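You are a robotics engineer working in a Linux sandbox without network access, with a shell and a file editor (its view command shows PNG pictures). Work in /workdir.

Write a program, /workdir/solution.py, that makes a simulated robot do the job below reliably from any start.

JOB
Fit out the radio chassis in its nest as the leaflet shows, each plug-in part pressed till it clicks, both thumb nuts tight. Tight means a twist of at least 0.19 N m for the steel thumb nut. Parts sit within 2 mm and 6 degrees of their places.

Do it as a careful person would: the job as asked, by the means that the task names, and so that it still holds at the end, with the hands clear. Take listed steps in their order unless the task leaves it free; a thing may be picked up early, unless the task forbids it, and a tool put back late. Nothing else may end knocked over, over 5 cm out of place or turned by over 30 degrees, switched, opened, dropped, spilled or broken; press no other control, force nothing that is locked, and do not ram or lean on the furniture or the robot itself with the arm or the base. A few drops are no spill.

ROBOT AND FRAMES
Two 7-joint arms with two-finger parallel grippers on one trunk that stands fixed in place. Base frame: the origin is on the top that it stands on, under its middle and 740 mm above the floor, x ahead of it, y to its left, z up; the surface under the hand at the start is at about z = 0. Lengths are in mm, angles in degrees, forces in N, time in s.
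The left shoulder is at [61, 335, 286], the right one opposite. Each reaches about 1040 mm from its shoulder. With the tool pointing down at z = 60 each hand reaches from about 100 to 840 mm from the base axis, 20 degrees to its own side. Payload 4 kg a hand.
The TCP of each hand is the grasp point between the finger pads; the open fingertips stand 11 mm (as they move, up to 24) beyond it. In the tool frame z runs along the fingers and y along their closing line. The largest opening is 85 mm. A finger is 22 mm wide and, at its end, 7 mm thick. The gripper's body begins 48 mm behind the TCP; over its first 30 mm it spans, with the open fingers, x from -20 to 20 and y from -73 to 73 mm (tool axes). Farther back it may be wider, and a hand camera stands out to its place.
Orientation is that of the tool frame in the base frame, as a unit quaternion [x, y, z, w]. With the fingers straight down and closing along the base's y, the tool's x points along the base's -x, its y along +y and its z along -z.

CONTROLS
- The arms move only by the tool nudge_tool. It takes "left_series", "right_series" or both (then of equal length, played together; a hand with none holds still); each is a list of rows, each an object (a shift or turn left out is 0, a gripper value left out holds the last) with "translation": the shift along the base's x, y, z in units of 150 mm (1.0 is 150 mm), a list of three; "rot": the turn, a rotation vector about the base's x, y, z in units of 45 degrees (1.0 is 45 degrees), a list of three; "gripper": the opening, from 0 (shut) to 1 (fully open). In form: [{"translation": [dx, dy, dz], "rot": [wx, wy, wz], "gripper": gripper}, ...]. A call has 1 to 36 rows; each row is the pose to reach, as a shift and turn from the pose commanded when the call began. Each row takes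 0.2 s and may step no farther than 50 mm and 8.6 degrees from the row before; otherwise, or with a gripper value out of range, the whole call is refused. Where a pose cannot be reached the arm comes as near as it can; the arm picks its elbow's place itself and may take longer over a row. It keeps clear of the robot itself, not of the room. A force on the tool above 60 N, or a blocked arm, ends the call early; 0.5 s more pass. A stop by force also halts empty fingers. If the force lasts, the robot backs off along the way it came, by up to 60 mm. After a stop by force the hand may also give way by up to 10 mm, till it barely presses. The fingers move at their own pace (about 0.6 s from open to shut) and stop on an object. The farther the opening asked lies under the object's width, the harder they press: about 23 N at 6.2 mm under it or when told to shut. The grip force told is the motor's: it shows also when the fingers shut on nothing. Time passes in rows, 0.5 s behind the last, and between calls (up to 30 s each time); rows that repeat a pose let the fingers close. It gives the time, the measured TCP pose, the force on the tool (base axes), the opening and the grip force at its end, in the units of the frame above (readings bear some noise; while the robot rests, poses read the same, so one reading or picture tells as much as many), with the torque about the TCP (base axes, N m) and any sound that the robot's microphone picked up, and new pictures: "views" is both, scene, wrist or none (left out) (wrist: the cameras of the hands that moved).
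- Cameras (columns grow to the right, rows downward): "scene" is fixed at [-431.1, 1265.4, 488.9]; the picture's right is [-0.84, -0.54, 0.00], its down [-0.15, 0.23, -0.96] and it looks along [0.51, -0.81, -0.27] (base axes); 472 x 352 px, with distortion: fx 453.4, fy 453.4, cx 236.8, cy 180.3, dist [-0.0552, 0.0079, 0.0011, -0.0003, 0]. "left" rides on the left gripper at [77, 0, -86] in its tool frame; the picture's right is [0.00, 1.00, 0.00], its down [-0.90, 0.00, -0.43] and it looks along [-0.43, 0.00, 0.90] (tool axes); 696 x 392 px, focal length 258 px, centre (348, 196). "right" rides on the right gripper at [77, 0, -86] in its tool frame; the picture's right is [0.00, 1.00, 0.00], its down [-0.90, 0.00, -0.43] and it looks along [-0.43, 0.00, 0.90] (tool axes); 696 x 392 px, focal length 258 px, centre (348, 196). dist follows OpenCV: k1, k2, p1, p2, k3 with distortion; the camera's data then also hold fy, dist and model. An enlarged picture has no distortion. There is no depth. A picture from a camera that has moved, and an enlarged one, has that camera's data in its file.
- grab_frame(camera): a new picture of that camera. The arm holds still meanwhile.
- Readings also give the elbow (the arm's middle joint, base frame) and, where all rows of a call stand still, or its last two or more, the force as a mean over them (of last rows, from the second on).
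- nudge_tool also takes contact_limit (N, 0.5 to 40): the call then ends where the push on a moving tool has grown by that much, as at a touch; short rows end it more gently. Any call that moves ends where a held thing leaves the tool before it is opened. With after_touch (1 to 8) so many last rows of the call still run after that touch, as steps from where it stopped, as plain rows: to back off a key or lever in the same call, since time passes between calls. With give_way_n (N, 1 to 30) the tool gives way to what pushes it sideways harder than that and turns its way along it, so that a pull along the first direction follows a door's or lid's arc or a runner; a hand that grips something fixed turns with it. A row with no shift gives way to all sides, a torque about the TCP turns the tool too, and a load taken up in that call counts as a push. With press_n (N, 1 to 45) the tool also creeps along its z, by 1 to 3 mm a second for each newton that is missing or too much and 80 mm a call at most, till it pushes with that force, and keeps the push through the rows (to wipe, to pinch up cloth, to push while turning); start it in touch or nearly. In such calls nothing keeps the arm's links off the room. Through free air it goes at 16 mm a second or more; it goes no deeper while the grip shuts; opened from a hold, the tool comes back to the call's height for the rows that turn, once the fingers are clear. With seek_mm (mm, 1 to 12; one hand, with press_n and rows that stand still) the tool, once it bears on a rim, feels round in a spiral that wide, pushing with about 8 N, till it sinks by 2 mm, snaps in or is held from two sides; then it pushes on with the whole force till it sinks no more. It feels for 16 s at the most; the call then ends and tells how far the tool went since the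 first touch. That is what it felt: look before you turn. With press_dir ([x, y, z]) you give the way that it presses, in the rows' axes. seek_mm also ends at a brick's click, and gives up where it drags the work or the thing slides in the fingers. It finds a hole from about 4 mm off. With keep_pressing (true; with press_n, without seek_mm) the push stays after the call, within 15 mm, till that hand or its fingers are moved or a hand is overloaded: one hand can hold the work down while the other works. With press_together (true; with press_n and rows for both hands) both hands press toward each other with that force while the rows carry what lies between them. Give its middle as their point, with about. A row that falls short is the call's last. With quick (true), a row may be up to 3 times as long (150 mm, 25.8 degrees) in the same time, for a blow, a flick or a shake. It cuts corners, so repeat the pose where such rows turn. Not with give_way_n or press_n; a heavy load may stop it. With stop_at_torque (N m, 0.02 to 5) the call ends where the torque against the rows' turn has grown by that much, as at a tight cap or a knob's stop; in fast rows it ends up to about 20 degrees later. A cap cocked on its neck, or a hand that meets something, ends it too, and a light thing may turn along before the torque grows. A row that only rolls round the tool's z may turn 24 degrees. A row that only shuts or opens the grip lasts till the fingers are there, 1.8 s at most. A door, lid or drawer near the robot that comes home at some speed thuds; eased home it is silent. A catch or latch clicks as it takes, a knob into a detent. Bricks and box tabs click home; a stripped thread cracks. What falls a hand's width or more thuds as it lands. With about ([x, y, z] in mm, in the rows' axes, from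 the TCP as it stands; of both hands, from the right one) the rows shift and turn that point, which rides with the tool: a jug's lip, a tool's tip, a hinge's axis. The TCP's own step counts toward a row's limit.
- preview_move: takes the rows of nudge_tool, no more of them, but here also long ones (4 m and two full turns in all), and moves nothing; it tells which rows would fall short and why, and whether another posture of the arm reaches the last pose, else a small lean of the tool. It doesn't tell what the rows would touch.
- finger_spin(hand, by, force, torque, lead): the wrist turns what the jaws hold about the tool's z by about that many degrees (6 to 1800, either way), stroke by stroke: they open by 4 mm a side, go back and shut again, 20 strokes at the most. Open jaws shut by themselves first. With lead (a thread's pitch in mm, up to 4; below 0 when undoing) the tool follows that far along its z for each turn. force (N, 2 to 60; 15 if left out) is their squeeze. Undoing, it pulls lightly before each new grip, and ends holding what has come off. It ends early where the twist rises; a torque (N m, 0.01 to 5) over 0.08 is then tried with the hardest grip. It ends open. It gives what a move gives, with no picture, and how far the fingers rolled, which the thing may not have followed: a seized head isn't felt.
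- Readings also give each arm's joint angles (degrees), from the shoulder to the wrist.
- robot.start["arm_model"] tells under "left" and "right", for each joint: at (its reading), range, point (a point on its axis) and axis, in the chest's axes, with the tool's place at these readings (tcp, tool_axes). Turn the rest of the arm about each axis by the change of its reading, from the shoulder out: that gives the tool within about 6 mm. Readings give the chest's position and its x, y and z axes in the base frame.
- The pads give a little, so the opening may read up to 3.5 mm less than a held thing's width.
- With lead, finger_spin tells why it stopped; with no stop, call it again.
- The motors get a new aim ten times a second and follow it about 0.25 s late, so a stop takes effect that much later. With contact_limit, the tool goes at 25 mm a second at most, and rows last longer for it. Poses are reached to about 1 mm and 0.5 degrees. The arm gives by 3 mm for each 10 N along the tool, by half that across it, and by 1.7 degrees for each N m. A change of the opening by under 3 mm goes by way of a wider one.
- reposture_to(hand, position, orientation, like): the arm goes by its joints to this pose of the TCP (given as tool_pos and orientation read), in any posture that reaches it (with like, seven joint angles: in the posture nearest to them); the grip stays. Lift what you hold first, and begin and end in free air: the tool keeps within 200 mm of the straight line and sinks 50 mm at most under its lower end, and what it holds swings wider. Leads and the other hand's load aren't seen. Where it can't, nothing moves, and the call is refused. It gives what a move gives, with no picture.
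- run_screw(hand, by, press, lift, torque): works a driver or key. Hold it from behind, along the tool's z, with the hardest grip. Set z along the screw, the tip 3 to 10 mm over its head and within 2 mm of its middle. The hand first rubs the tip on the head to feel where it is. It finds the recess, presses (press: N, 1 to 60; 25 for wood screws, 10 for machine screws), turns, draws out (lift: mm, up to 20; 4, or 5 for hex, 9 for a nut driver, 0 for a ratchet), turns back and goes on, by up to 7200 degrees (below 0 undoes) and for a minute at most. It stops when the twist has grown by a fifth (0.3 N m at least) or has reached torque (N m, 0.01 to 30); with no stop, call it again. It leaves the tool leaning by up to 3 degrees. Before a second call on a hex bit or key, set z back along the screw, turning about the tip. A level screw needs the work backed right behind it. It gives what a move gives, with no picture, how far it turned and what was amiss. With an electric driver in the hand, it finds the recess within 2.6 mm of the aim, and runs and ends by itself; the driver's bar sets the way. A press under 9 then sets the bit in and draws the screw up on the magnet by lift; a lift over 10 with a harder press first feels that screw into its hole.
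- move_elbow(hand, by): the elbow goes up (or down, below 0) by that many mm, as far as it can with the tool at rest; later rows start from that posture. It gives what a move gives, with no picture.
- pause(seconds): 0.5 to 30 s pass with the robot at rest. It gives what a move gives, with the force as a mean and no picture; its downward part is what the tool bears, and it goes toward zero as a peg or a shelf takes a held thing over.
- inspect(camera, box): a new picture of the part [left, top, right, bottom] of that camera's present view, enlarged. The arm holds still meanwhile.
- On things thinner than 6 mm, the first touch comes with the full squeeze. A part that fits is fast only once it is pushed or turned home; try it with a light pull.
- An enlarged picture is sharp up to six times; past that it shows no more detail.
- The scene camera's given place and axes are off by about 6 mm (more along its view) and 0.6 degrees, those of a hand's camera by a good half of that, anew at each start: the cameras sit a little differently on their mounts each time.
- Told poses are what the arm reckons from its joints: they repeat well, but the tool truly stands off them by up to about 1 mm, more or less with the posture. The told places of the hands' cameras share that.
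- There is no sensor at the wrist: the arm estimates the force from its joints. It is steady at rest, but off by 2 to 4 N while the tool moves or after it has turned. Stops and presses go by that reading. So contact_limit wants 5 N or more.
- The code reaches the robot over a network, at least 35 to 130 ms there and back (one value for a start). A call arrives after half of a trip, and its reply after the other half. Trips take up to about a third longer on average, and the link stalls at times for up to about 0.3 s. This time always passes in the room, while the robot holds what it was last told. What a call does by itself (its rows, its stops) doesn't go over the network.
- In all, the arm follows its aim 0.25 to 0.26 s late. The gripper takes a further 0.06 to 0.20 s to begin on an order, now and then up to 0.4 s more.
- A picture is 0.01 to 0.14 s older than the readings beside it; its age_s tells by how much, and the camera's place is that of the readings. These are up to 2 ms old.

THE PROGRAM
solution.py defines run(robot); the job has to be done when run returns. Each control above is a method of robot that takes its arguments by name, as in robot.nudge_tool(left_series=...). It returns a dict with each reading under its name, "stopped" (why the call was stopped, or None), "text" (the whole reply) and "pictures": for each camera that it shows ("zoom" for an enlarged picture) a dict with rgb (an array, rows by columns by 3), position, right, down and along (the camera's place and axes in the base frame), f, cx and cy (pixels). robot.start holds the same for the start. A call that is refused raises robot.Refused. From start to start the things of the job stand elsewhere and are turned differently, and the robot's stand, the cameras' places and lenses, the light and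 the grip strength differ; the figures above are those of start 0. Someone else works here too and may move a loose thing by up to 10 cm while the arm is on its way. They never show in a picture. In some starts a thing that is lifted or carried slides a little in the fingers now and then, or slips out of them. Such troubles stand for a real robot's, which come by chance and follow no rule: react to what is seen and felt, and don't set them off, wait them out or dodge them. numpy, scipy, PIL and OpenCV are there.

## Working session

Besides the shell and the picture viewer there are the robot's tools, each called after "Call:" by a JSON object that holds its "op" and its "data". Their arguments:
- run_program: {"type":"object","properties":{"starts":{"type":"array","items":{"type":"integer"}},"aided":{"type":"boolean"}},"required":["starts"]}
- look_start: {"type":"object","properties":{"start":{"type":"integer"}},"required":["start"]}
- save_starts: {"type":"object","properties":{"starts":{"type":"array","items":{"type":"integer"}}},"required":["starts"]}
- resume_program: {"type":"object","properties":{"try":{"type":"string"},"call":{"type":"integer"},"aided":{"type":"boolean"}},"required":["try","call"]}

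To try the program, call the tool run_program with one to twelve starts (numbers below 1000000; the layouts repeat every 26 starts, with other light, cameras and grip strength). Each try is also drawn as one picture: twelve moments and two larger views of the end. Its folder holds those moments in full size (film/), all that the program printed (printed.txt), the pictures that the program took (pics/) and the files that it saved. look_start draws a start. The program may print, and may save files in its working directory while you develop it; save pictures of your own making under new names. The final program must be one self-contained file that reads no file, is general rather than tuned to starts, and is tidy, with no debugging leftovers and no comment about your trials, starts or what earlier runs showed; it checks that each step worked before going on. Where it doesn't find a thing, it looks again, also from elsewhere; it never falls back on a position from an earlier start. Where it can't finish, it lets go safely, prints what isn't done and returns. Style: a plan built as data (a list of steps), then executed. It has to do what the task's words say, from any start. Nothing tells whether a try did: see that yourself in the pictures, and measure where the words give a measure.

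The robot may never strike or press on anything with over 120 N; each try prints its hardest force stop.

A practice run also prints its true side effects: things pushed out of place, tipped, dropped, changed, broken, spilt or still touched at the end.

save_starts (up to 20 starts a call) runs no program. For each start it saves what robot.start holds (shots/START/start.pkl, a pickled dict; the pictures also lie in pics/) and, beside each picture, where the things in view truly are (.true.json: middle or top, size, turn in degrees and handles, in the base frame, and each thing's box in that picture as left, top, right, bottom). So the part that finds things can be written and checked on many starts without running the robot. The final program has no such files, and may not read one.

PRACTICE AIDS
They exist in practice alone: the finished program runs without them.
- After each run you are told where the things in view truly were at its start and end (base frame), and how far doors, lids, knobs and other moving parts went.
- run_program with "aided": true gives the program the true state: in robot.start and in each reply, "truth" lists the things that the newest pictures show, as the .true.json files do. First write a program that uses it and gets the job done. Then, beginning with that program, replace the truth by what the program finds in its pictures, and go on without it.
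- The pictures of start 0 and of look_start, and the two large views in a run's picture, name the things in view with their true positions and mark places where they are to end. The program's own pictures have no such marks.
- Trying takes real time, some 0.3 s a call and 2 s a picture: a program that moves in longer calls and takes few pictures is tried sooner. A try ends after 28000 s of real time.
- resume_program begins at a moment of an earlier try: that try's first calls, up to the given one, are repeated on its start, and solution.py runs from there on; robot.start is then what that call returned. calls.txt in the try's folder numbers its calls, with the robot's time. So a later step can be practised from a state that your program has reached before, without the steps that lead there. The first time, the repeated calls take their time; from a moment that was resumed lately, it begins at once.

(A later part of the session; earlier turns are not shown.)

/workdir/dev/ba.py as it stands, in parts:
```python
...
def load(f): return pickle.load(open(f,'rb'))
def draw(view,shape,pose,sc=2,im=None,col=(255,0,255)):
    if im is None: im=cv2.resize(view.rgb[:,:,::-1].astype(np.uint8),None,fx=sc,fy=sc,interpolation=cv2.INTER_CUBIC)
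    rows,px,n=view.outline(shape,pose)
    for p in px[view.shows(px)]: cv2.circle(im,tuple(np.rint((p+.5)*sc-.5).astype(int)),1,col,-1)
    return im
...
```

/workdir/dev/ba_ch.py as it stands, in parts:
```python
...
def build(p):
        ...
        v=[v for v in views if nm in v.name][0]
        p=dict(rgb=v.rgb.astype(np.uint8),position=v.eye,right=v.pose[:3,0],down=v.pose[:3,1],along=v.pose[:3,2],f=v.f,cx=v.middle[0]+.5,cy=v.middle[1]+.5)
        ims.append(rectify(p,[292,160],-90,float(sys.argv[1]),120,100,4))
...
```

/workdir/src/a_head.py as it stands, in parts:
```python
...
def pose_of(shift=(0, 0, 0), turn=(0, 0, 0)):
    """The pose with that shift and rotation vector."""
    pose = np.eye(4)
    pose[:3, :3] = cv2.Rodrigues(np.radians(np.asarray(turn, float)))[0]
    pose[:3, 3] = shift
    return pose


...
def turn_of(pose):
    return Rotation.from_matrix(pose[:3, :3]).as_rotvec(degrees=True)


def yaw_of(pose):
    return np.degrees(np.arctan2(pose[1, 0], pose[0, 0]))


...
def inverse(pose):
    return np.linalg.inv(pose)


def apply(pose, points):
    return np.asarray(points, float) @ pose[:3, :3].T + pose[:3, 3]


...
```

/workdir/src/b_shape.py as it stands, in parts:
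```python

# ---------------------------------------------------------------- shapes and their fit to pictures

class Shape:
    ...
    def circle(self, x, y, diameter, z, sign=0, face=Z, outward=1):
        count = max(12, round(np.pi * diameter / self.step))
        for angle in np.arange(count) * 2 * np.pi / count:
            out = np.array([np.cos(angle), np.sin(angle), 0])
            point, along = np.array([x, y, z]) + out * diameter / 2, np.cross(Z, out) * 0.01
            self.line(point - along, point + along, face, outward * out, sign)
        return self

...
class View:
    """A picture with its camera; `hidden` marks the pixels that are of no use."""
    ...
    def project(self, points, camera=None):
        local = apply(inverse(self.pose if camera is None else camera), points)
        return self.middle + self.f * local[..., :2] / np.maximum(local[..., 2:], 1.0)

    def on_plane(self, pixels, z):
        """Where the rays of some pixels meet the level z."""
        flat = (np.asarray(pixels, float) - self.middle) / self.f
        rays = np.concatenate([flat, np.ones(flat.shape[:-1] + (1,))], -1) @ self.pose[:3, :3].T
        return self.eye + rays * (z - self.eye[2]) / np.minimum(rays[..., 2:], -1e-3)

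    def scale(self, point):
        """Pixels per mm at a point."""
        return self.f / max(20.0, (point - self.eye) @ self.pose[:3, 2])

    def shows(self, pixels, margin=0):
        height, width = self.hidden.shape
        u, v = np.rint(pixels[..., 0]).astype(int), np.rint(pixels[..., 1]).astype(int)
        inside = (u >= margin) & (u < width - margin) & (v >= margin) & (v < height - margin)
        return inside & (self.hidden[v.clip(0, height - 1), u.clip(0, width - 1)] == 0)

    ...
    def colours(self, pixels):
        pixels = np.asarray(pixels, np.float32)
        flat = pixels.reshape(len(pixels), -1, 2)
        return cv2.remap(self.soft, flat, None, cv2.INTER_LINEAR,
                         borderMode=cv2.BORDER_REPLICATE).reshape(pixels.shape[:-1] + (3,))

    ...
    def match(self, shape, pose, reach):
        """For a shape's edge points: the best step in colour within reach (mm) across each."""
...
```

View /workdir/pics/m.png

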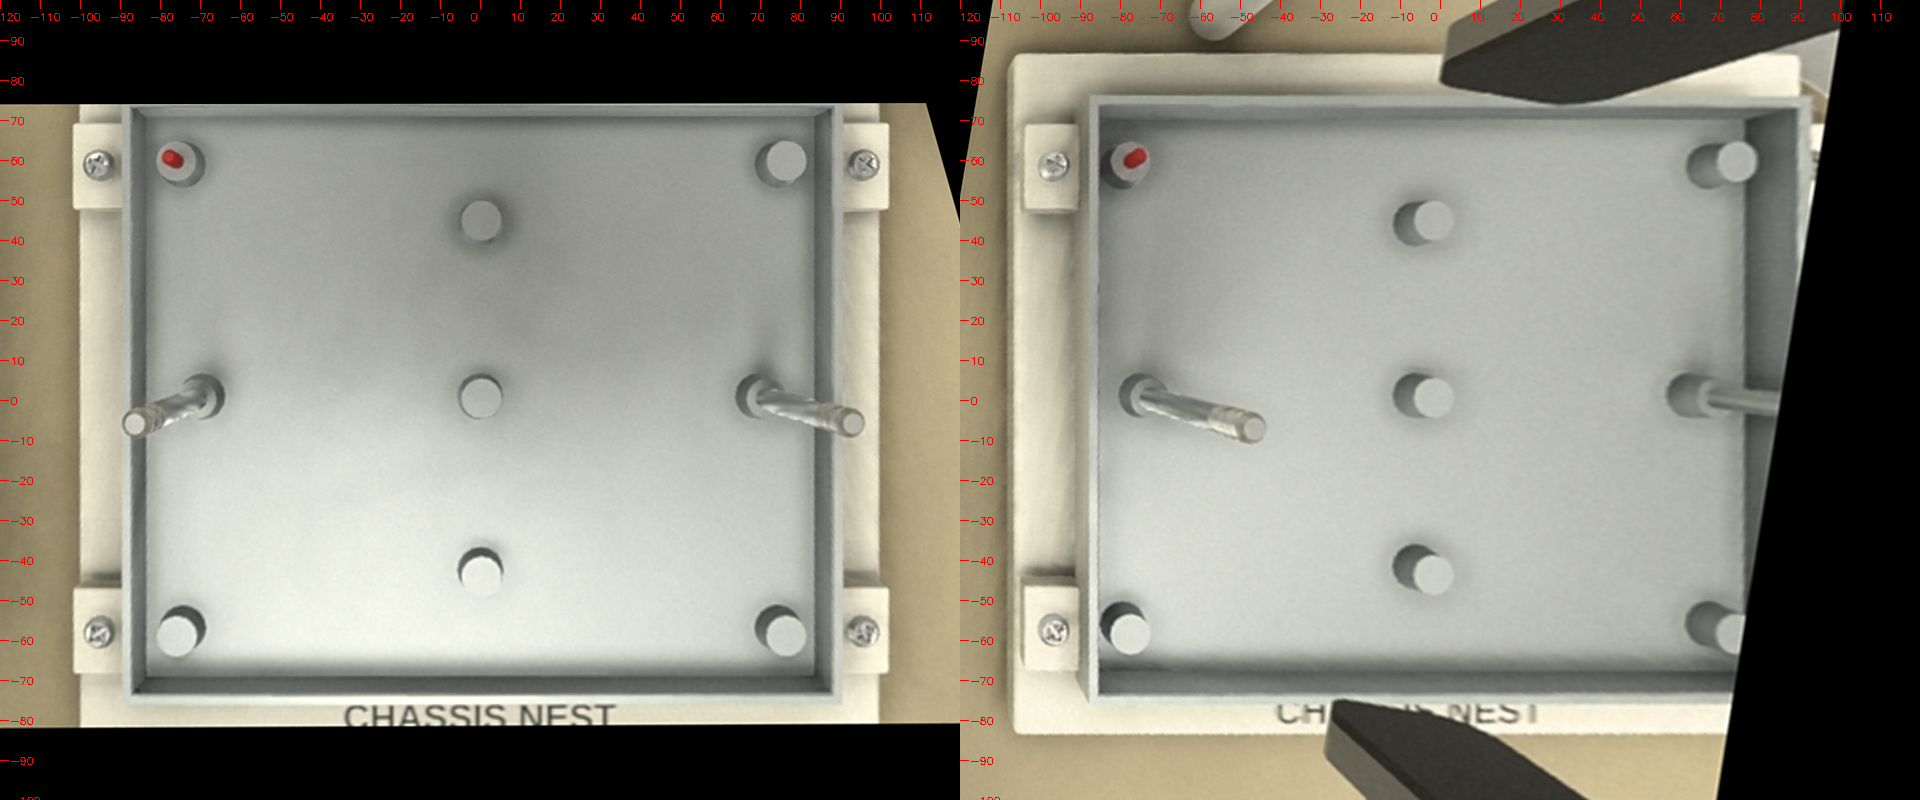

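```bash
cd /workdir/dev; cat >> ba_ch.py <<'E'
else:
    par.update(L=178.,W=149.,l=174.,w=145.,z=23.5,fl=174.,fw=145.,fz=13.,NL=210.,NW=180.,nz=11.,bz=19.5,sz=67.,cx=97.,cy=59.,cl=13.,cw=22.,cz=20.)
    pose=at(293,160,0,-90)
    import ba
    def adj(par,free,pose,reaches):
        names=list(free)
        for reach in reaches:
            sh=build(par);D=[]
            for k in names:
                q=dict(par);q[k]+=1e-4;D.append((build(q).rows[:,:3]-sh.rows[:,:3])/1e-4 if len(build(q).rows)==len(sh.rows) else 0*sh.rows[:,:3])
            D=np.array(D).reshape(len(names),len(sh.rows),3)
            idx={tuple(np.round(p,6)):i for i,p in enumerate(sh.rows[:,:3])}
            M=[]
            for v in views:
                P,n,t,w=v.match(sh,pose,reach);ii=np.array([idx[tuple(np.round(p,6))] for p in P],int);M.append((v,P,n,t,w,D[:,ii]))
            def res(x):
                ps=pose@pose_of([x[0],x[1],0],x[2:5]);r=[x[5:]*.3]
                for v,P,n,t,w,Dv in M: r.append(w*((v.project(apply(ps,P+np.tensordot(x[5:],Dv,1)))*n).sum(1)-t)/max(.5,reach*v.scale(pose[:3,3])/4))
                return np.concatenate(r)
            s=least_squares(res,np.zeros(5+len(names)),loss='cauchy',max_nfev=10);x=s.x
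            pose=pose@pose_of([x[0],x[1],0],x[2:5])
            for k,d in zip(names,x[5:]): par[k]+=d
            print(reach,np.median(abs(s.fun)),pose[:3,3],turn_of(pose),{k:round(float(v),2) for k,v in par.items()},flush=True)
        return par,pose
    par,pose=adj(par,[k for k in par if k[0]!='p'],pose,[2,2,1.5,1.2,1,.7,.5])
    pickle.dump((par,pose),open('ch_fit.pkl','wb'))
    cv2.imwrite('/workdir/pics/m.png',np.vstack([draw(v,build(par),pose) for v in views if 'c15_z' in v.name or 'c17_q22' in v.name]))
E
time python3 ba_ch.py | tail -2
```

```text
0.7 0.42976258977707604 [292.3  159.65  -0.  ] [  0.1   -0.04 -90.  ] {'L': 177.99, 'W': 150.13, 'z': 24.54, 'l': 173.68, 'w': 145.82, 'fl': 172.5, 'fw': 144.09, 'fz': 14.12, 'NL': 209.53, 'NW': 181.79, 'nz': 10.55, 'ny': -0.01, 'bd': 9.91, 'bz': 19.72, 'bx': 76.95, 'by': 59.97, 'my': 44.94, 'sx': 71.88, 'sd': 3.93, 'sz': 67.79, 'cx': 96.65, 'cy': 58.96, 'cl': 13.66, 'cw': 21.59, 'cz': 18.42, 'pd': 3.0, 'pz': 23.0}
0.5 0.4616670741397684 [292.31 159.65  -0.  ] [  0.11  -0.04 -90.  ] {'L': 177.99, 'W': 150.11, 'z': 24.56, 'l': 173.71, 'w': 145.84, 'fl': 172.62, 'fw': 144.11, 'fz': 14.06, 'NL': 209.55, 'NW': 181.79, 'nz': 10.55, 'ny': -0.01, 'bd': 9.91, 'bz': 19.71, 'bx': 76.95, 'by': 59.97, 'my': 44.94, 'sx': 71.89, 'sd': 3.92, 'sz': 67.78, 'cx': 96.64, 'cy': 58.96, 'cl': 13.68, 'cw': 21.59, 'cz': 18.42, 'pd': 3.0, 'pz': 23.0}
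real	0m26.230s
user	0m31.774s
sys	0m0.328s
```

View /workdir/pics/m.png

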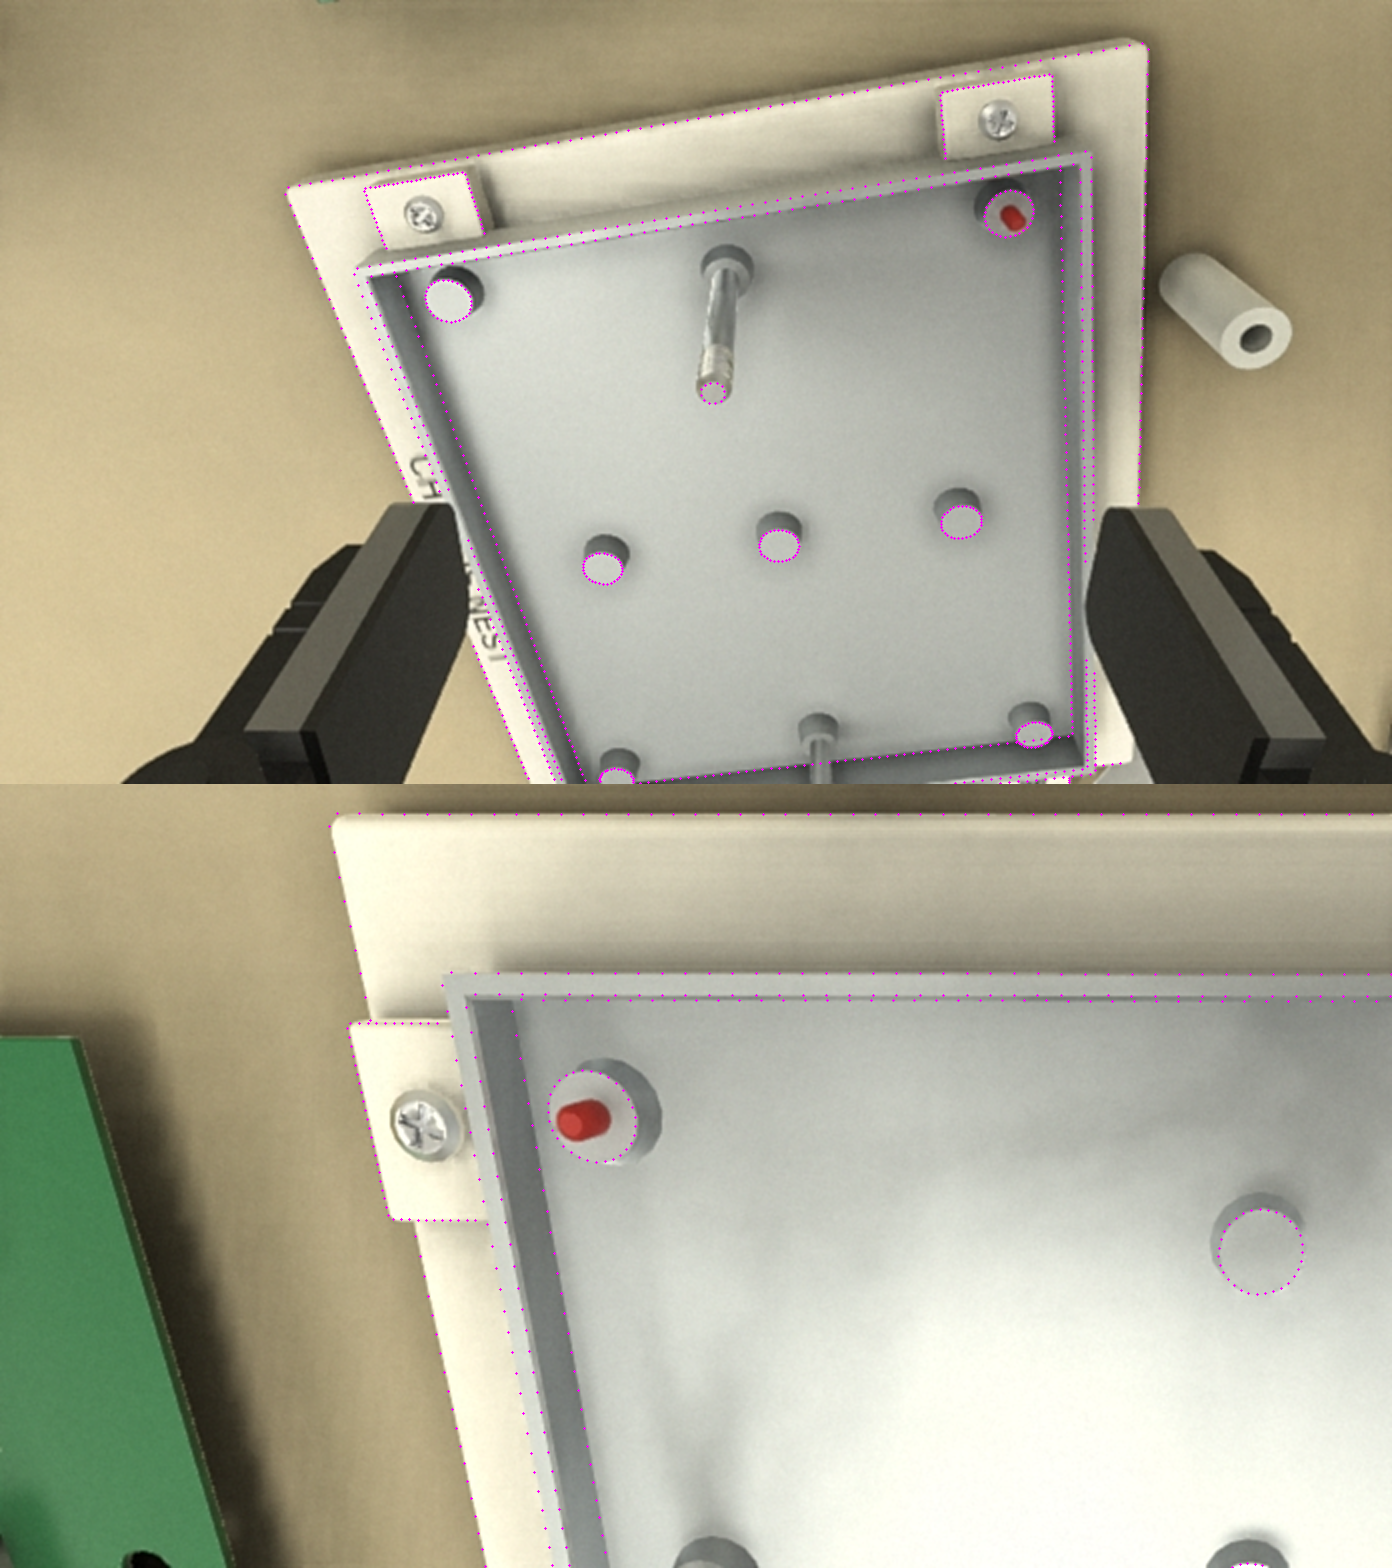

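```bash
cd /workdir/dev; cat > ortho.py <<'E'
from ba import *
import json
def ortho(p,s=0.2):
    yy,xx=np.meshgrid(np.arange(1000,-900,-1/s),np.arange(950,-450,-1/s))
    Xw=np.stack([xx,yy,0*xx],-1);d=Xw-p['position'];z=np.maximum(d@p['along'],1e-3)
    x=d@p['right']/z;y=d@p['down']/z
    r2=x*x+y*y
    if 'dist' in p: k=p['dist'];f=1+k[0]*np.minimum(r2,2)+k[1]*np.minimum(r2,2)**2;x=x*f;y=y*f
    im=cv2.remap(p['rgb'][:,:,::-1],(p['cx']-.5+p['f']*x).astype('f4'),(p['cy']-.5+p['f']*y).astype('f4'),cv2.INTER_LINEAR)
    return im
ims=[]
for s in range(26):
    st=load(f'/workdir/shots/{s}/start.pkl');P=st['pictures']
    o=ortho(P['scene'])
    for h in('left','right'):
        p=dict(P[h]);r=p['rgb'].copy();r[(r.max(2)<70)]=0;p['rgb']=r
        q=ortho(p);m=(o.max(2)==0)&(q.max(2)>60);o[m]=q[m]
    for x,y in((60,330),(60,-330),(-20,0)): cv2.circle(o,(int((1000-y)*.2),int((950-x)*.2)),9,(0,0,255),1)
    cv2.putText(o,str(s),(5,20),0,.7,(0,255,255),2);ims.append(o)
while len(ims)%5: ims.append(ims[0]*0)
cv2.imwrite('/workdir/pics/m.png',np.vstack([np.hstack(ims[i:i+5]) for i in range(0,len(ims),5)]))
E
python3 ortho.py
```

```text
(no output)
```

View /workdir/pics/m.png

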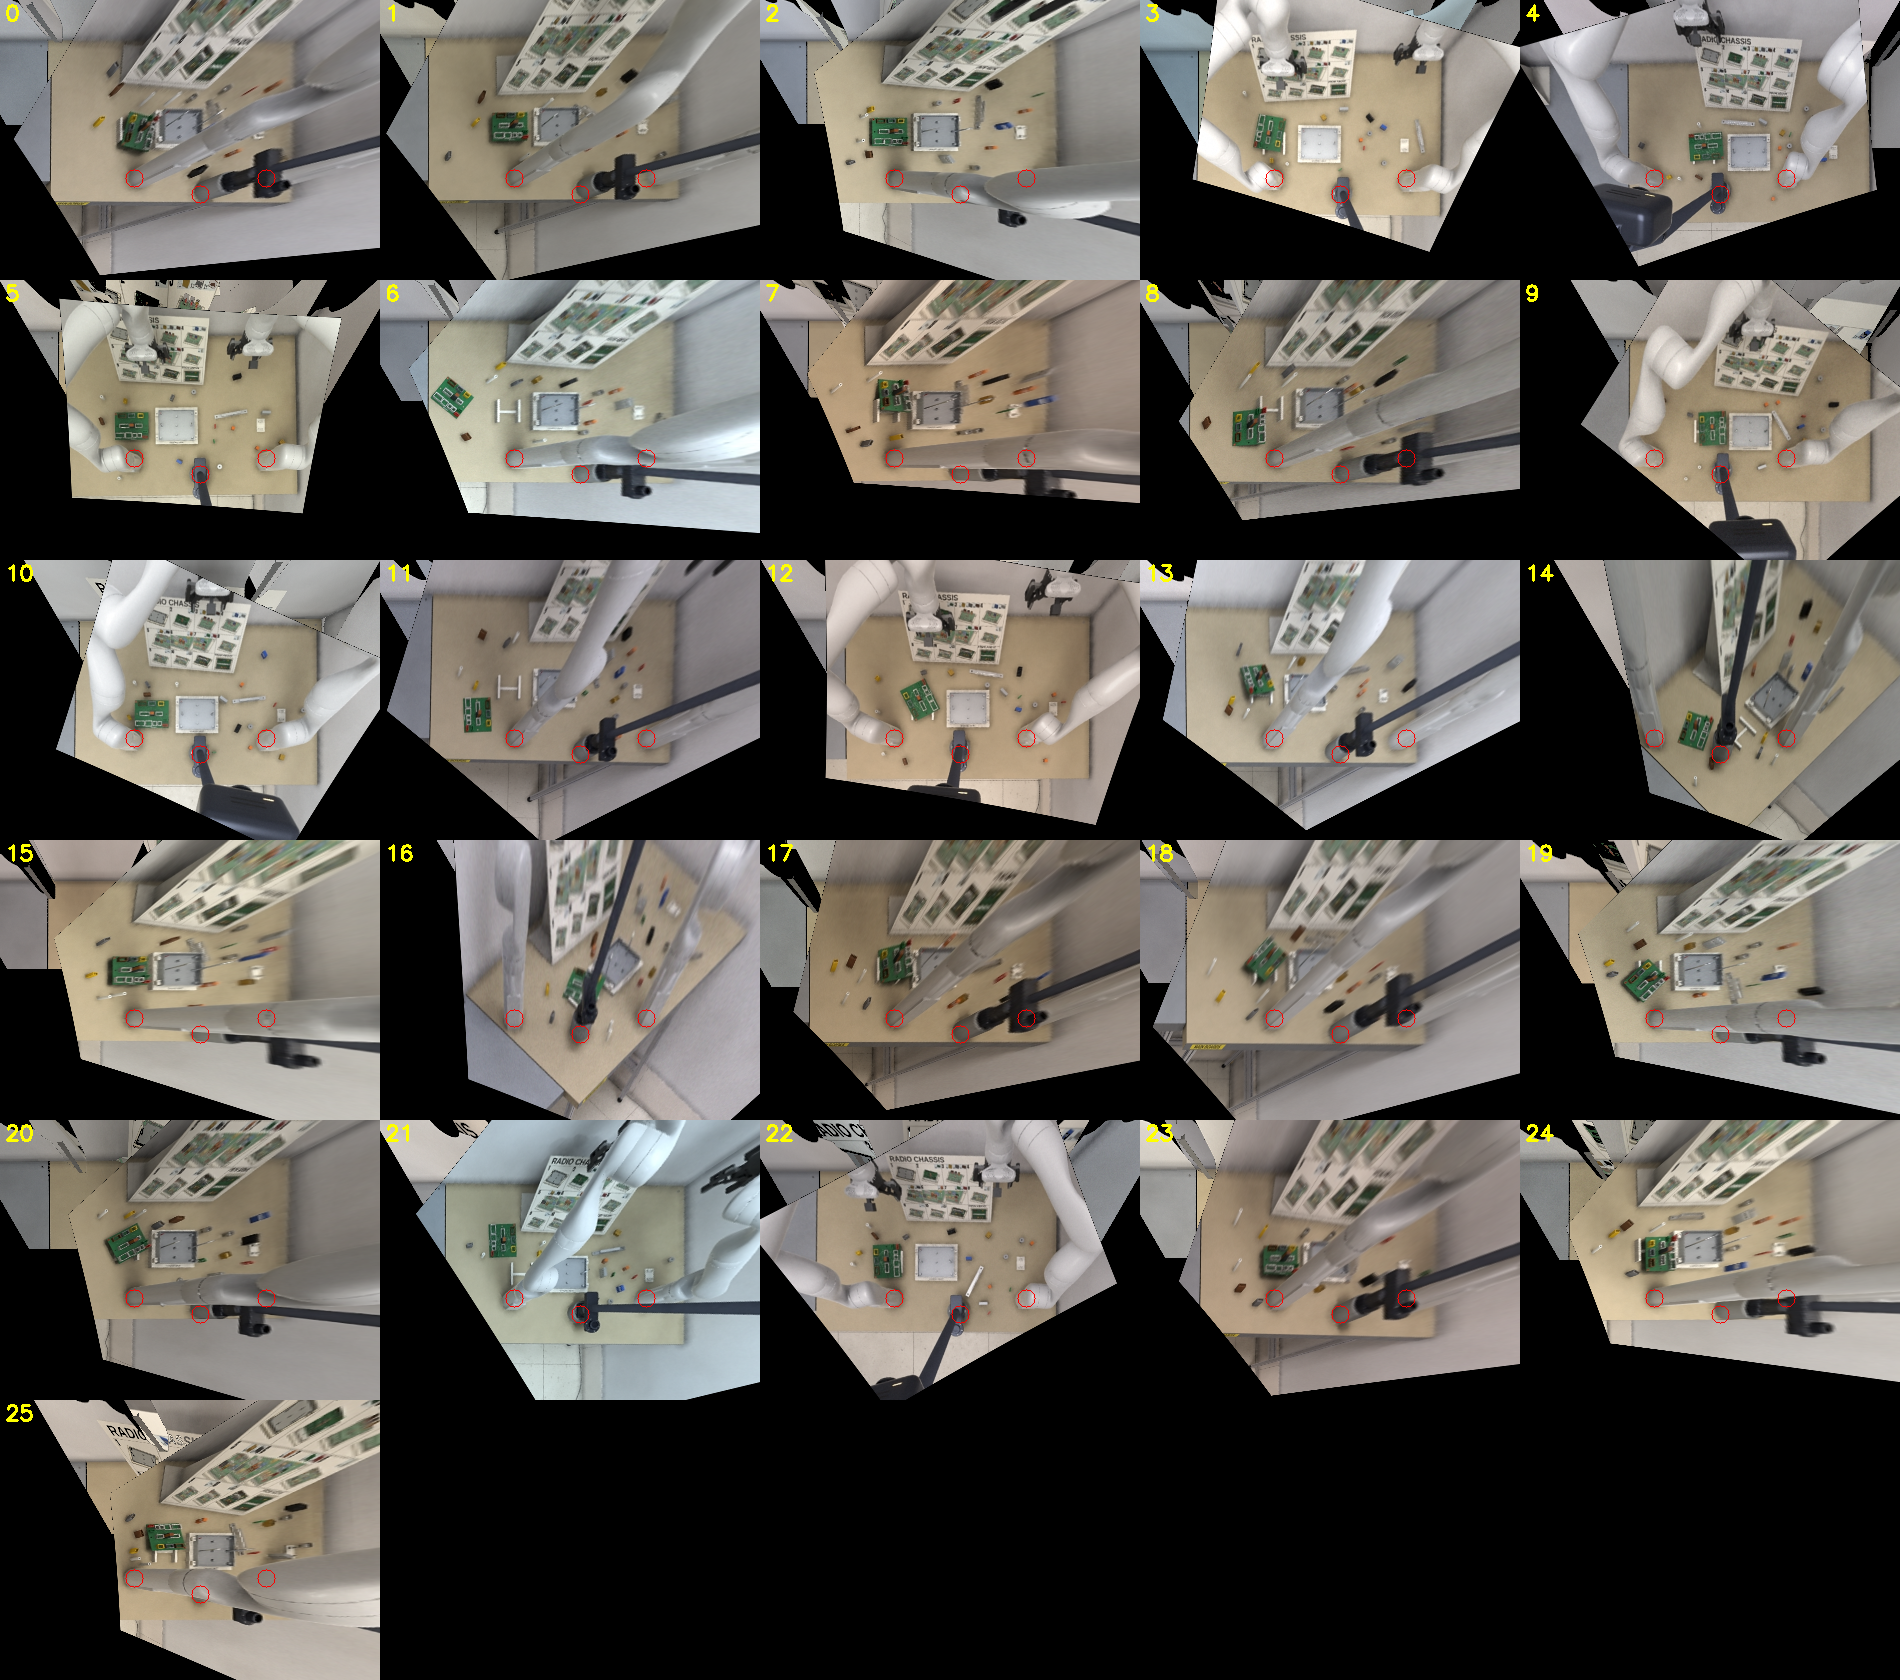

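```bash
cd /workdir/dev; cat > tmask.py <<'E'
from ba import *
def undist(p):
    if 'dist' not in p: return p
    K=np.array([[p['f'],0,p['cx']-.5],[0,p['fy'],p['cy']-.5],[0,0,1]])
    return dict(p,rgb=cv2.undistort(p['rgb'],K,p['dist']))
def tint(rgb):
    l=np.log(rgb+8.0)
    return np.stack([l[...,0]-l[...,1],l[...,2]-l[...,1],l.mean(-1)],-1)
def bench_colour(v,region):
    h,w=v.hidden.shape
    g=np.stack(np.meshgrid(np.arange(0,w,3),np.arange(0,h,3)),-1).reshape(-1,2)
    P=v.on_plane(g,0);t=tint(v.soft[g[:,1],g[:,0]])[region(P)]
    t=t[(t[:,2]>4.2)]
    # mode
    best=max(t[::max(1,len(t)//200)],key=lambda c:(np.linalg.norm(t[:,:2]-c[:2],axis=1)<.04).sum()*(1 if -0.55<c[1]<-0.1 and -0.08<c[0]<0.3 else 0.01))
    return np.median(t[np.linalg.norm(t[:,:2]-best[:2],axis=1)<.05],0)
if __name__=='__main__':
    ims=[]
    for s in list(range(30))+[52,53]:
        st=load(f'/workdir/shots/{s}/start.pkl');row=[];out=[]
        for c in('scene','left','right'):
            v=View(undist(st['pictures'][c]))
            b=bench_colour(v,lambda P:(P[:,0]>0)&(P[:,0]<560)&(abs(P[:,1])<620));out.append(b)
            d=tint(v.soft)-b
            m=(np.hypot(d[...,0]*1.5,d[...,1])<0.075)&(abs(d[...,2])<.5)
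            im=v.rgb[:,:,::-1].astype(np.uint8).copy();im[m]=im[m]*.5+[0,0,120]
            row.append(cv2.resize(im,(236 if c=='scene' else 312,176)))
        print(s,*out)
        ims.append(np.hstack(row))
    cv2.imwrite('/workdir/pics/m.png',np.vstack([np.hstack(ims[i:i+2]) for i in range(0,20,2)]))
E
python3 tmask.py
```

```text
0 [ 0.07 -0.14  5.07] [ 0.05 -0.15  5.  ] [ 0.08 -0.17  4.97]
1 [ 0.07 -0.18  4.93] [ 0.08 -0.25  4.95] [ 0.07 -0.19  4.9 ]
2 [ 0.06 -0.16  5.15] [ 0.04 -0.12  5.05] [ 0.05 -0.16  5.2 ]
3 [ 0.09 -0.19  5.15] [-0.05 -0.13  5.08] [ 0.06 -0.17  5.05]
4 [ 0.08 -0.15  4.92] [ 0.11 -0.14  4.92] [ 0.06 -0.14  4.77]
5 [ 0.07 -0.23  5.03] [ 0.09 -0.23  5.03] [ 0.1  -0.23  4.92]
6 [ 0.01 -0.12  5.2 ] [ 0.06 -0.14  4.94] [ 0.05 -0.15  5.04]
7 [ 0.15 -0.22  5.06] [ 0.12 -0.19  5.01] [ 0.11 -0.19  4.99]
8 [ 0.09 -0.18  4.96] [ 0.08 -0.17  4.91] [ 0.1  -0.15  4.86]
9 [ 0.11 -0.22  4.94] [ 0.08 -0.19  4.91] [ 0.09 -0.19  4.74]
10 [ 0.06 -0.16  5.08] [ 0.06 -0.17  5.04] [ 0.06 -0.17  5.07]
11 [ 0.09 -0.13  4.89] [ 0.08 -0.12  4.93] [ 0.03 -0.09  4.79]
12 [ 0.13 -0.21  4.96] [ 0.11 -0.19  4.95] [ 0.08 -0.19  5.04]
13 [ 0.06 -0.13  5.11] [ 0.09 -0.15  5.19] [ 0.08 -0.14  5.04]
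14 [ 0.07 -0.19  4.93] [ 0.11 -0.2   5.07] [ 0.14 -0.24  5.04]
15 [ 0.08 -0.21  5.14] [ 0.14 -0.22  4.96] [ 0.12 -0.2   4.91]
16 [ 0.08 -0.12  5.03] [ 0.08 -0.13  5.09] [ 0.08 -0.11  5.06]
17 [ 0.14 -0.23  4.88] [ 0.08 -0.23  4.93] [ 0.1  -0.22  4.89]
18 [ 0.09 -0.16  5.  ] [ 0.12 -0.18  4.94] [ 0.09 -0.14  4.8 ]
19 [ 0.06 -0.17  5.06] [ 0.11 -0.21  5.06] [ 0.1  -0.2   4.98]
20 [ 0.09 -0.19  4.97] [ 0.09 -0.2   4.84] [ 0.08 -0.2   4.81]
21 [-0.02 -0.13  5.03] [ 0.09 -0.2   5.05] [ 0.12 -0.2   4.92]
22 [ 0.1  -0.17  4.95] [ 0.1  -0.18  4.86] [ 0.04 -0.13  4.94]
23 [ 0.13 -0.18  5.  ] [ 0.1  -0.23  5.12] [ 0.09 -0.16  4.85]
24 [ 0.09 -0.2   5.15] [ 0.08 -0.21  4.97] [ 0.08 -0.2   5.05]
25 [ 0.11 -0.23  4.94] [ 0.12 -0.23  4.97] [ 0.11 -0.22  4.99]
26 [ 0.05 -0.12  4.95] [ 0.06 -0.12  5.13] [ 0.07 -0.15  4.93]
27 [ 0.11 -0.18  5.05] [ 0.07 -0.16  5.15] [ 0.07 -0.14  5.13]
28 [ 0.02 -0.14  4.98] [ 0.11 -0.17  5.03] [ 0.06 -0.15  4.97]
29 [ 0.07 -0.15  5.04] [ 0.09 -0.16  5.  ] [ 0.07 -0.16  4.97]
52 [ 0.13 -0.19  5.04] [ 0.11 -0.17  4.92] [ 0.03 -0.13  4.95]
53 [ 0.14 -0.19  4.95] [ 0.1  -0.18  4.89] [ 0.08 -0.14  4.88]
```

View /workdir/pics/m.png

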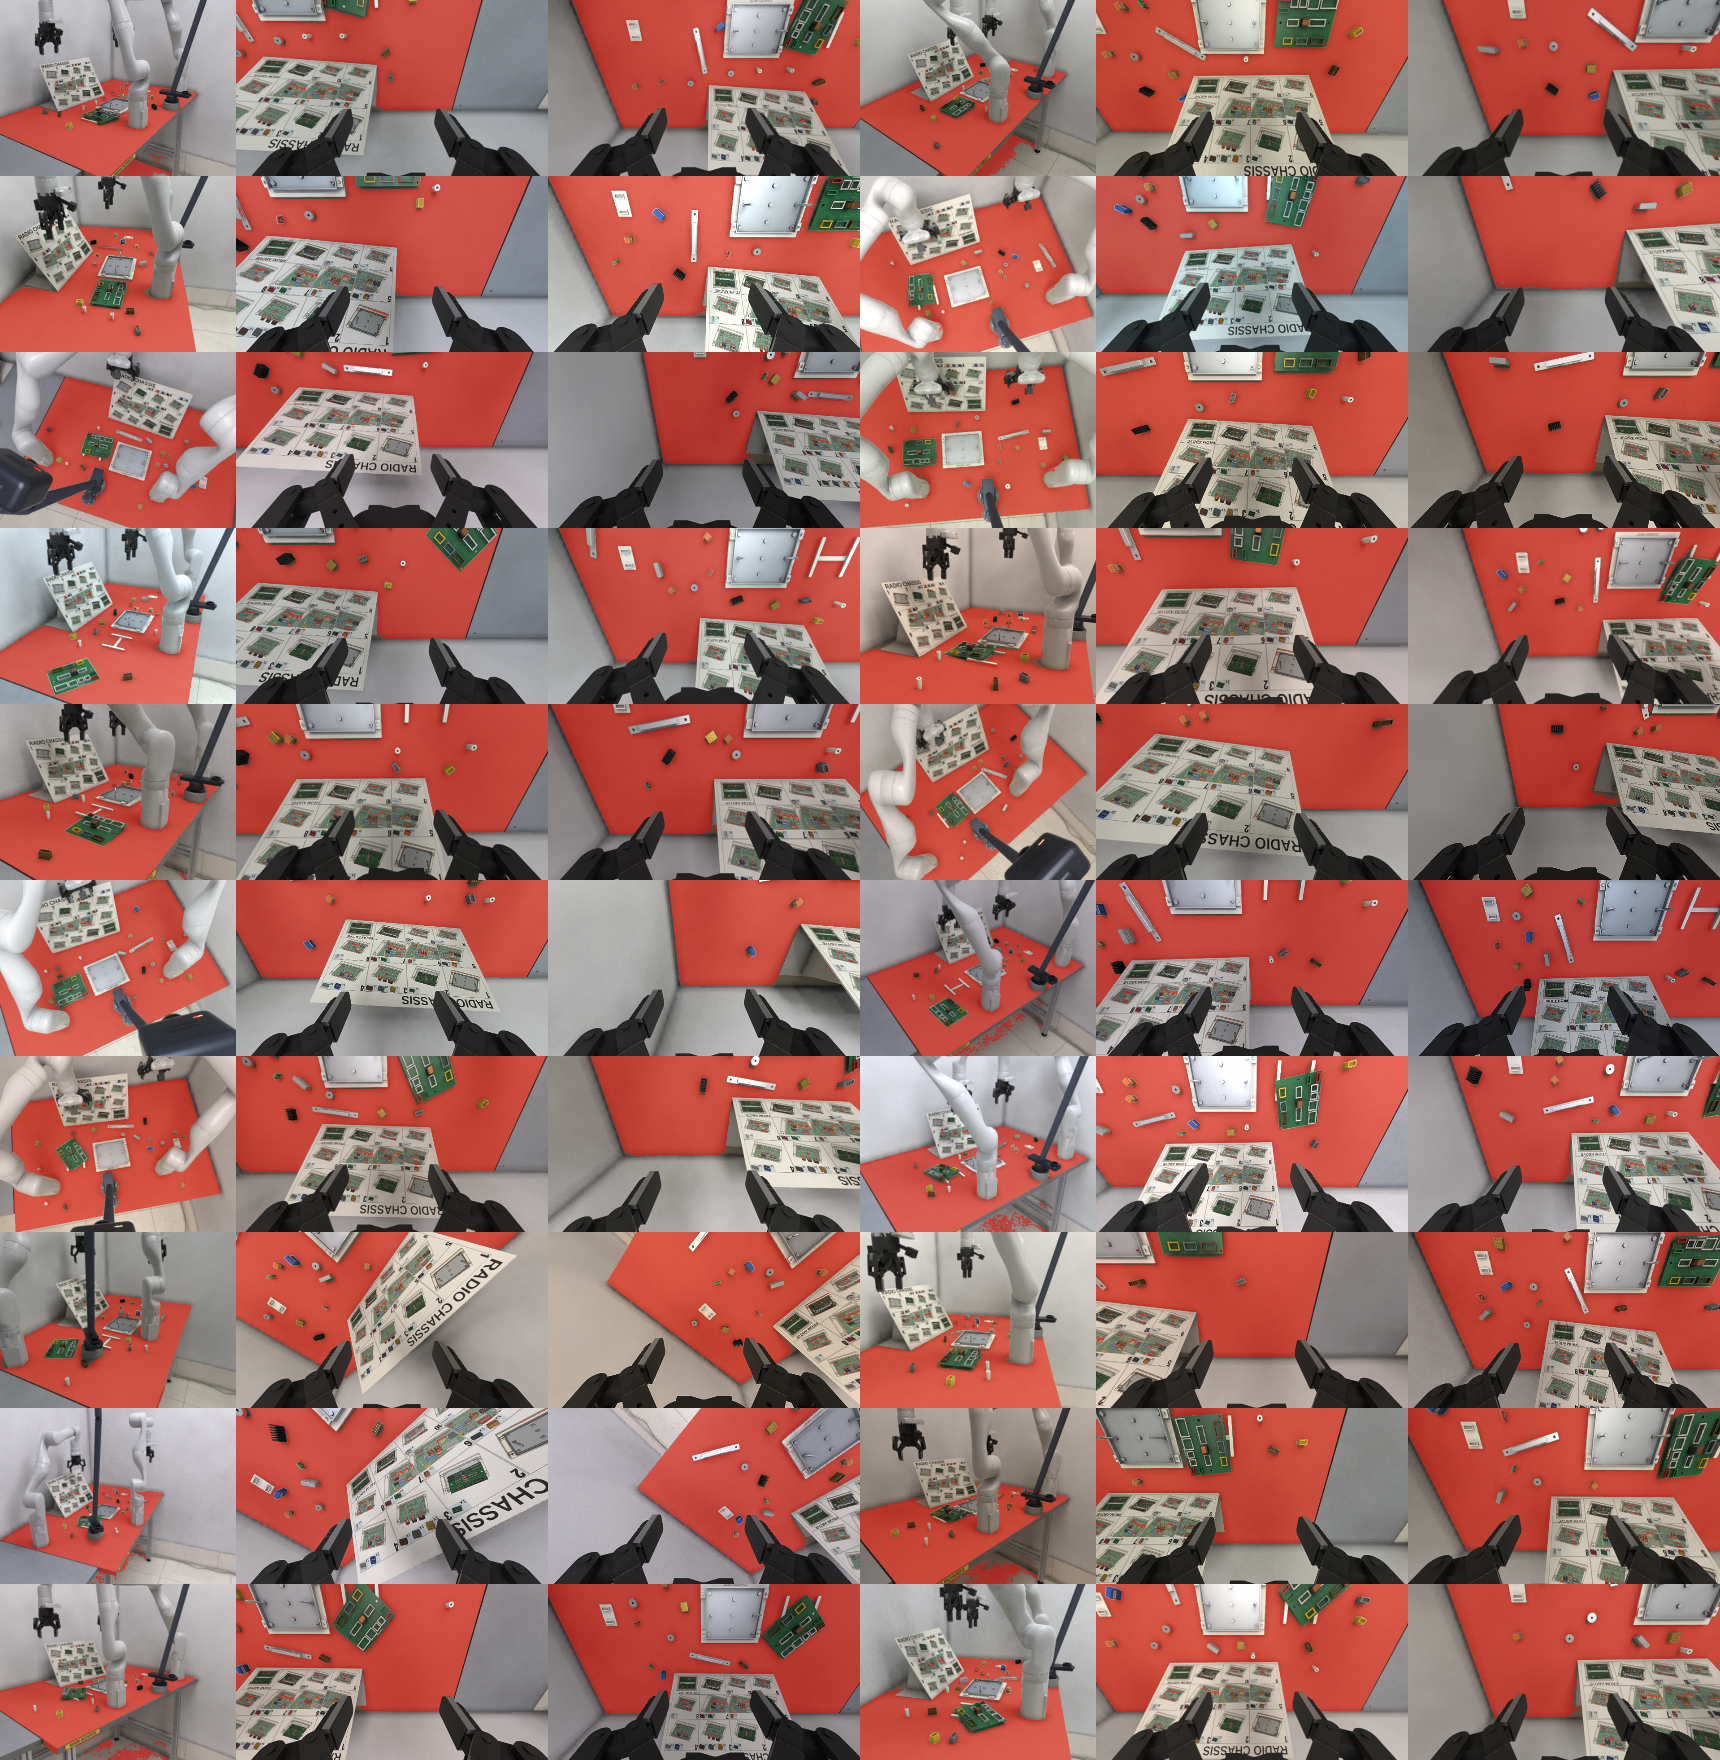

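```bash
cd /workdir/dev; cat > bench.py <<'E'
from tmask import *
import json
def fit_bench(views,size=(800,1200)):
    g=np.arange(-1100,1101,10.);G=np.stack(np.meshgrid(g,g,indexing='ij'),-1);G=np.concatenate([G+[250,0],0*G[...,:1]],-1)
    yes=np.zeros(G.shape[:2],bool);seen=yes.copy()
    for v in views:
        px=v.project(G);ok=v.shows(px)&((G-v.eye)@v.pose[:3,2]>50)
        u=np.rint(px[ok]).astype(int);seen|=ok;yes[ok]|=v.mask[u[:,1],u[:,0]]
    yes=cv2.morphologyEx(yes.astype(np.uint8),cv2.MORPH_OPEN,np.ones((3,3)))
    E=np.where(yes,1,np.where(seen,-.5,0)).astype('f4')
    best=(-1e9,)
    for yaw in np.arange(-80,80.1,.5):
        M=cv2.getRotationMatrix2D((110,110),-yaw,1)
        s=cv2.boxFilter(cv2.warpAffine(E,M,E.shape),-1,(size[1]//10+1,size[0]//10+1),normalize=False,borderType=cv2.BORDER_CONSTANT)
        i,j=np.unravel_index(s.argmax(),s.shape)
        if s[i,j]>best[0]: best=(s[i,j],yaw,g[i],g[j])
    return at(250,0,0,best[1])@at(best[2],best[3]),yes
def mk(p):
    v=View(undist(p));v.bench=bench_colour(v,lambda P:(P[:,0]>0)&(P[:,0]<560)&(abs(P[:,1])<620));d=tint(v.soft)-v.bench
    v.mask=(np.hypot(d[...,0]*1.5,d[...,1])<0.075)&(abs(d[...,2])<.5);return v
if __name__=='__main__':
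  ims=[];out={}
  for s in range(26):
    st=load(f'/workdir/shots/{s}/start.pkl');views=[mk(p) for p in st['pictures'].values()]
    B,yes=fit_bench(views);out[s]=B
    n,l,stt,_=cv2.connectedComponentsWithStats(yes);pts=np.argwhere(np.isin(l,np.where(stt[:,4]>400)[0][1:]))*10.-1100+[250,0]
    loc=apply(inverse(B),np.c_[pts,0*pts[:,0]])
    T=json.load(open(f'/workdir/shots/{s}/pics/000_scene.true.json'))['things']
    lf=[(apply(inverse(B),t['centre']).round(),t['yaw']-yaw_of(B)) for t in T if t['name']=='leaflet']
    pp=np.array([apply(inverse(B),t['centre']) for t in T if t['name']!='leaflet'])
    print(s,B[:2,3],round(yaw_of(B),1),np.percentile(loc[:,:2],[.1,99.9],axis=0).T.ravel().round(),lf,'parts',pp.min(0)[:2].round(),pp.max(0)[:2].round(),'bases',apply(inverse(B),[[60,330,0],[60,-330,0]])[:,:2].round().ravel())
    yy,xx=np.meshgrid(np.arange(650,-650,-4.),np.arange(450,-450,-4.));W=apply(B,np.stack([xx,yy,0*xx],-1))
    im=views[0].colours(views[0].project(W))[...,::-1].astype(np.uint8).copy();cv2.rectangle(im,(12,12),(312,212),(0,0,255),1);cv2.putText(im,str(s),(5,20),0,.7,(0,255,255),2);ims.append(im)
  pickle.dump(out,open('benches.pkl','wb'))
  while len(ims)%6: ims.append(ims[0]*0)
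  cv2.imwrite('/workdir/pics/m.png',np.vstack([np.hstack(ims[i:i+6]) for i in range(0,len(ims),6)]))
E
time python3 bench.py
```

```text
0 [350. 150.] 0.0 [-400.  400. -610.  610.] [(array([260.,  56., 133.]), np.float64(-94.0))] parts [-266. -451.] [227. 392.] bases [-290.  180. -290. -480.]
1 [360. 160.] 0.0 [-400.  410. -650.  610.] [] parts [-218. -509.] [187. 514.] bases [-300.  170. -300. -490.]
2 [340. 130.] 0.0 [-400.  400. -610.  630.] [] parts [-220. -461.] [178. 437.] bases [-280.  200. -280. -460.]
3 [290. 100.] 0.0 [-410.  410. -600.  600.] [(array([268.,  79., 133.]), np.float64(-86.0))] parts [-150. -485.] [191. 470.] bases [-230.  230. -230. -430.]
4 [ 240. -150.] 0.0 [-390.  400. -590.  610.] [] parts [-279. -355.] [162. 541.] bases [-180.  480. -180. -180.]
5 [280. 120.] 0.0 [-400.  410. -605.  580.] [] parts [-295. -532.] [202. 360.] bases [-220.  210. -220. -450.]
6 [340. 150.] 0.0 [-390.  410. -610.  600.] [(array([273.,  19., 133.]), np.float64(-95.0))] parts [-195. -488.] [168. 496.] bases [-280.  180. -280. -480.]
7 [350. 170.] 0.0 [-400.  400. -610.  581.] [] parts [-218. -505.] [112. 473.] bases [-290.  160. -290. -500.]
8 [350. 150.] 0.0 [-400.  400. -620.  600.] [(array([249.,  40., 133.]), np.float64(-90.0))] parts [-247. -430.] [173. 540.] bases [-290.  180. -290. -480.]
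9 [ 250. -150.] 0.0 [-400.  400. -600.  620.] [(array([240., -31., 133.]), np.float64(-97.0))] parts [-292. -400.] [204. 444.] bases [-190.  480. -190. -180.]
10 [240.  20.] 0.0 [-410.  410. -620.  600.] [] parts [-257. -534.] [249. 322.] bases [-180.  310. -180. -350.]
11 [353.89 147.33] -1.5 [-406.  411. -609.  611.] [] parts [-287. -412.] [211. 479.] bases [-299.  175. -281. -485.]
12 [260. -40.] 0.0 [-400.  410. -610.  610.] [] parts [-326. -420.] [110. 439.] bases [-200.  370. -200. -290.]
13 [340. 160.] 0.0 [-396.  410. -600.  610.] [] parts [-163. -540.] [166. 391.] bases [-280.  170. -280. -490.]
14 [ 264.14 -212.13] 45.0 [-397.  405. -597.  591.] [] parts [-258. -430.] [159. 548.] bases [ 239.  528. -228.   61.]
15 [350. 160.] 0.0 [-400.  400. -610.  600.] [] parts [-230. -454.] [150. 405.] bases [-290.  170. -290. -490.]
16 [ 341.92 -134.35] 45.0 [-401.  398. -611.  620.] [] parts [-275. -464.] [111. 396.] bases [ 129.  528. -338.   61.]
17 [340. 160.] 0.0 [-390.  400. -610.  600.] [] parts [-220. -475.] [130. 487.] bases [-280.  170. -280. -490.]
18 [340. 170.] 0.0 [-400.  410. -600.  600.] [(array([270., -21., 133.]), np.float64(-91.0))] parts [-269. -337.] [174. 483.] bases [-280.  160. -280. -500.]
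19 [346.3  142.57] 1.5 [-398.  399. -610.  606.] [(array([236., -35., 133.]), np.float64(-91.5))] parts [-169. -508.] [170. 437.] bases [-281.  195. -299. -465.]
20 [350. 160.] 0.0 [-390.  400. -600.  590.] [(array([273.,   5., 133.]), np.float64(-90.0))] parts [-269. -411.] [106. 353.] bases [-290.  170. -290. -490.]
21 [240.  70.] 0.0 [-400.  400. -610.  600.] [(array([256.,   5., 133.]), np.float64(-92.0))] parts [-184. -531.] [160. 474.] bases [-180.  260. -180. -400.]
22 [300. 110.] 0.0 [-400.  400. -600.  600.] [(array([244., -61., 133.]), np.float64(-91.0))] parts [-261. -474.] [118. 408.] bases [-240.  220. -240. -440.]
23 [283.13 119.17] -1.5 [-405.  420. -605.  600.] [] parts [-254. -517.] [142. 431.] bases [-229.  205. -211. -455.]
24 [350. 150.] 0.0 [-390.  400. -610.  600.] [] parts [-175. -479.] [164. 496.] bases [-290.  180. -290. -480.]
25 [240. -30.] 0.0 [-380.  400. -600.  590.] [(array([258.,   9., 133.]), np.float64(-98.0))] parts [-112. -490.] [168. 389.] bases [-180.  360. -180. -300.]
real	0m10.300s
user	0m10.321s
sys	0m0.181s
```

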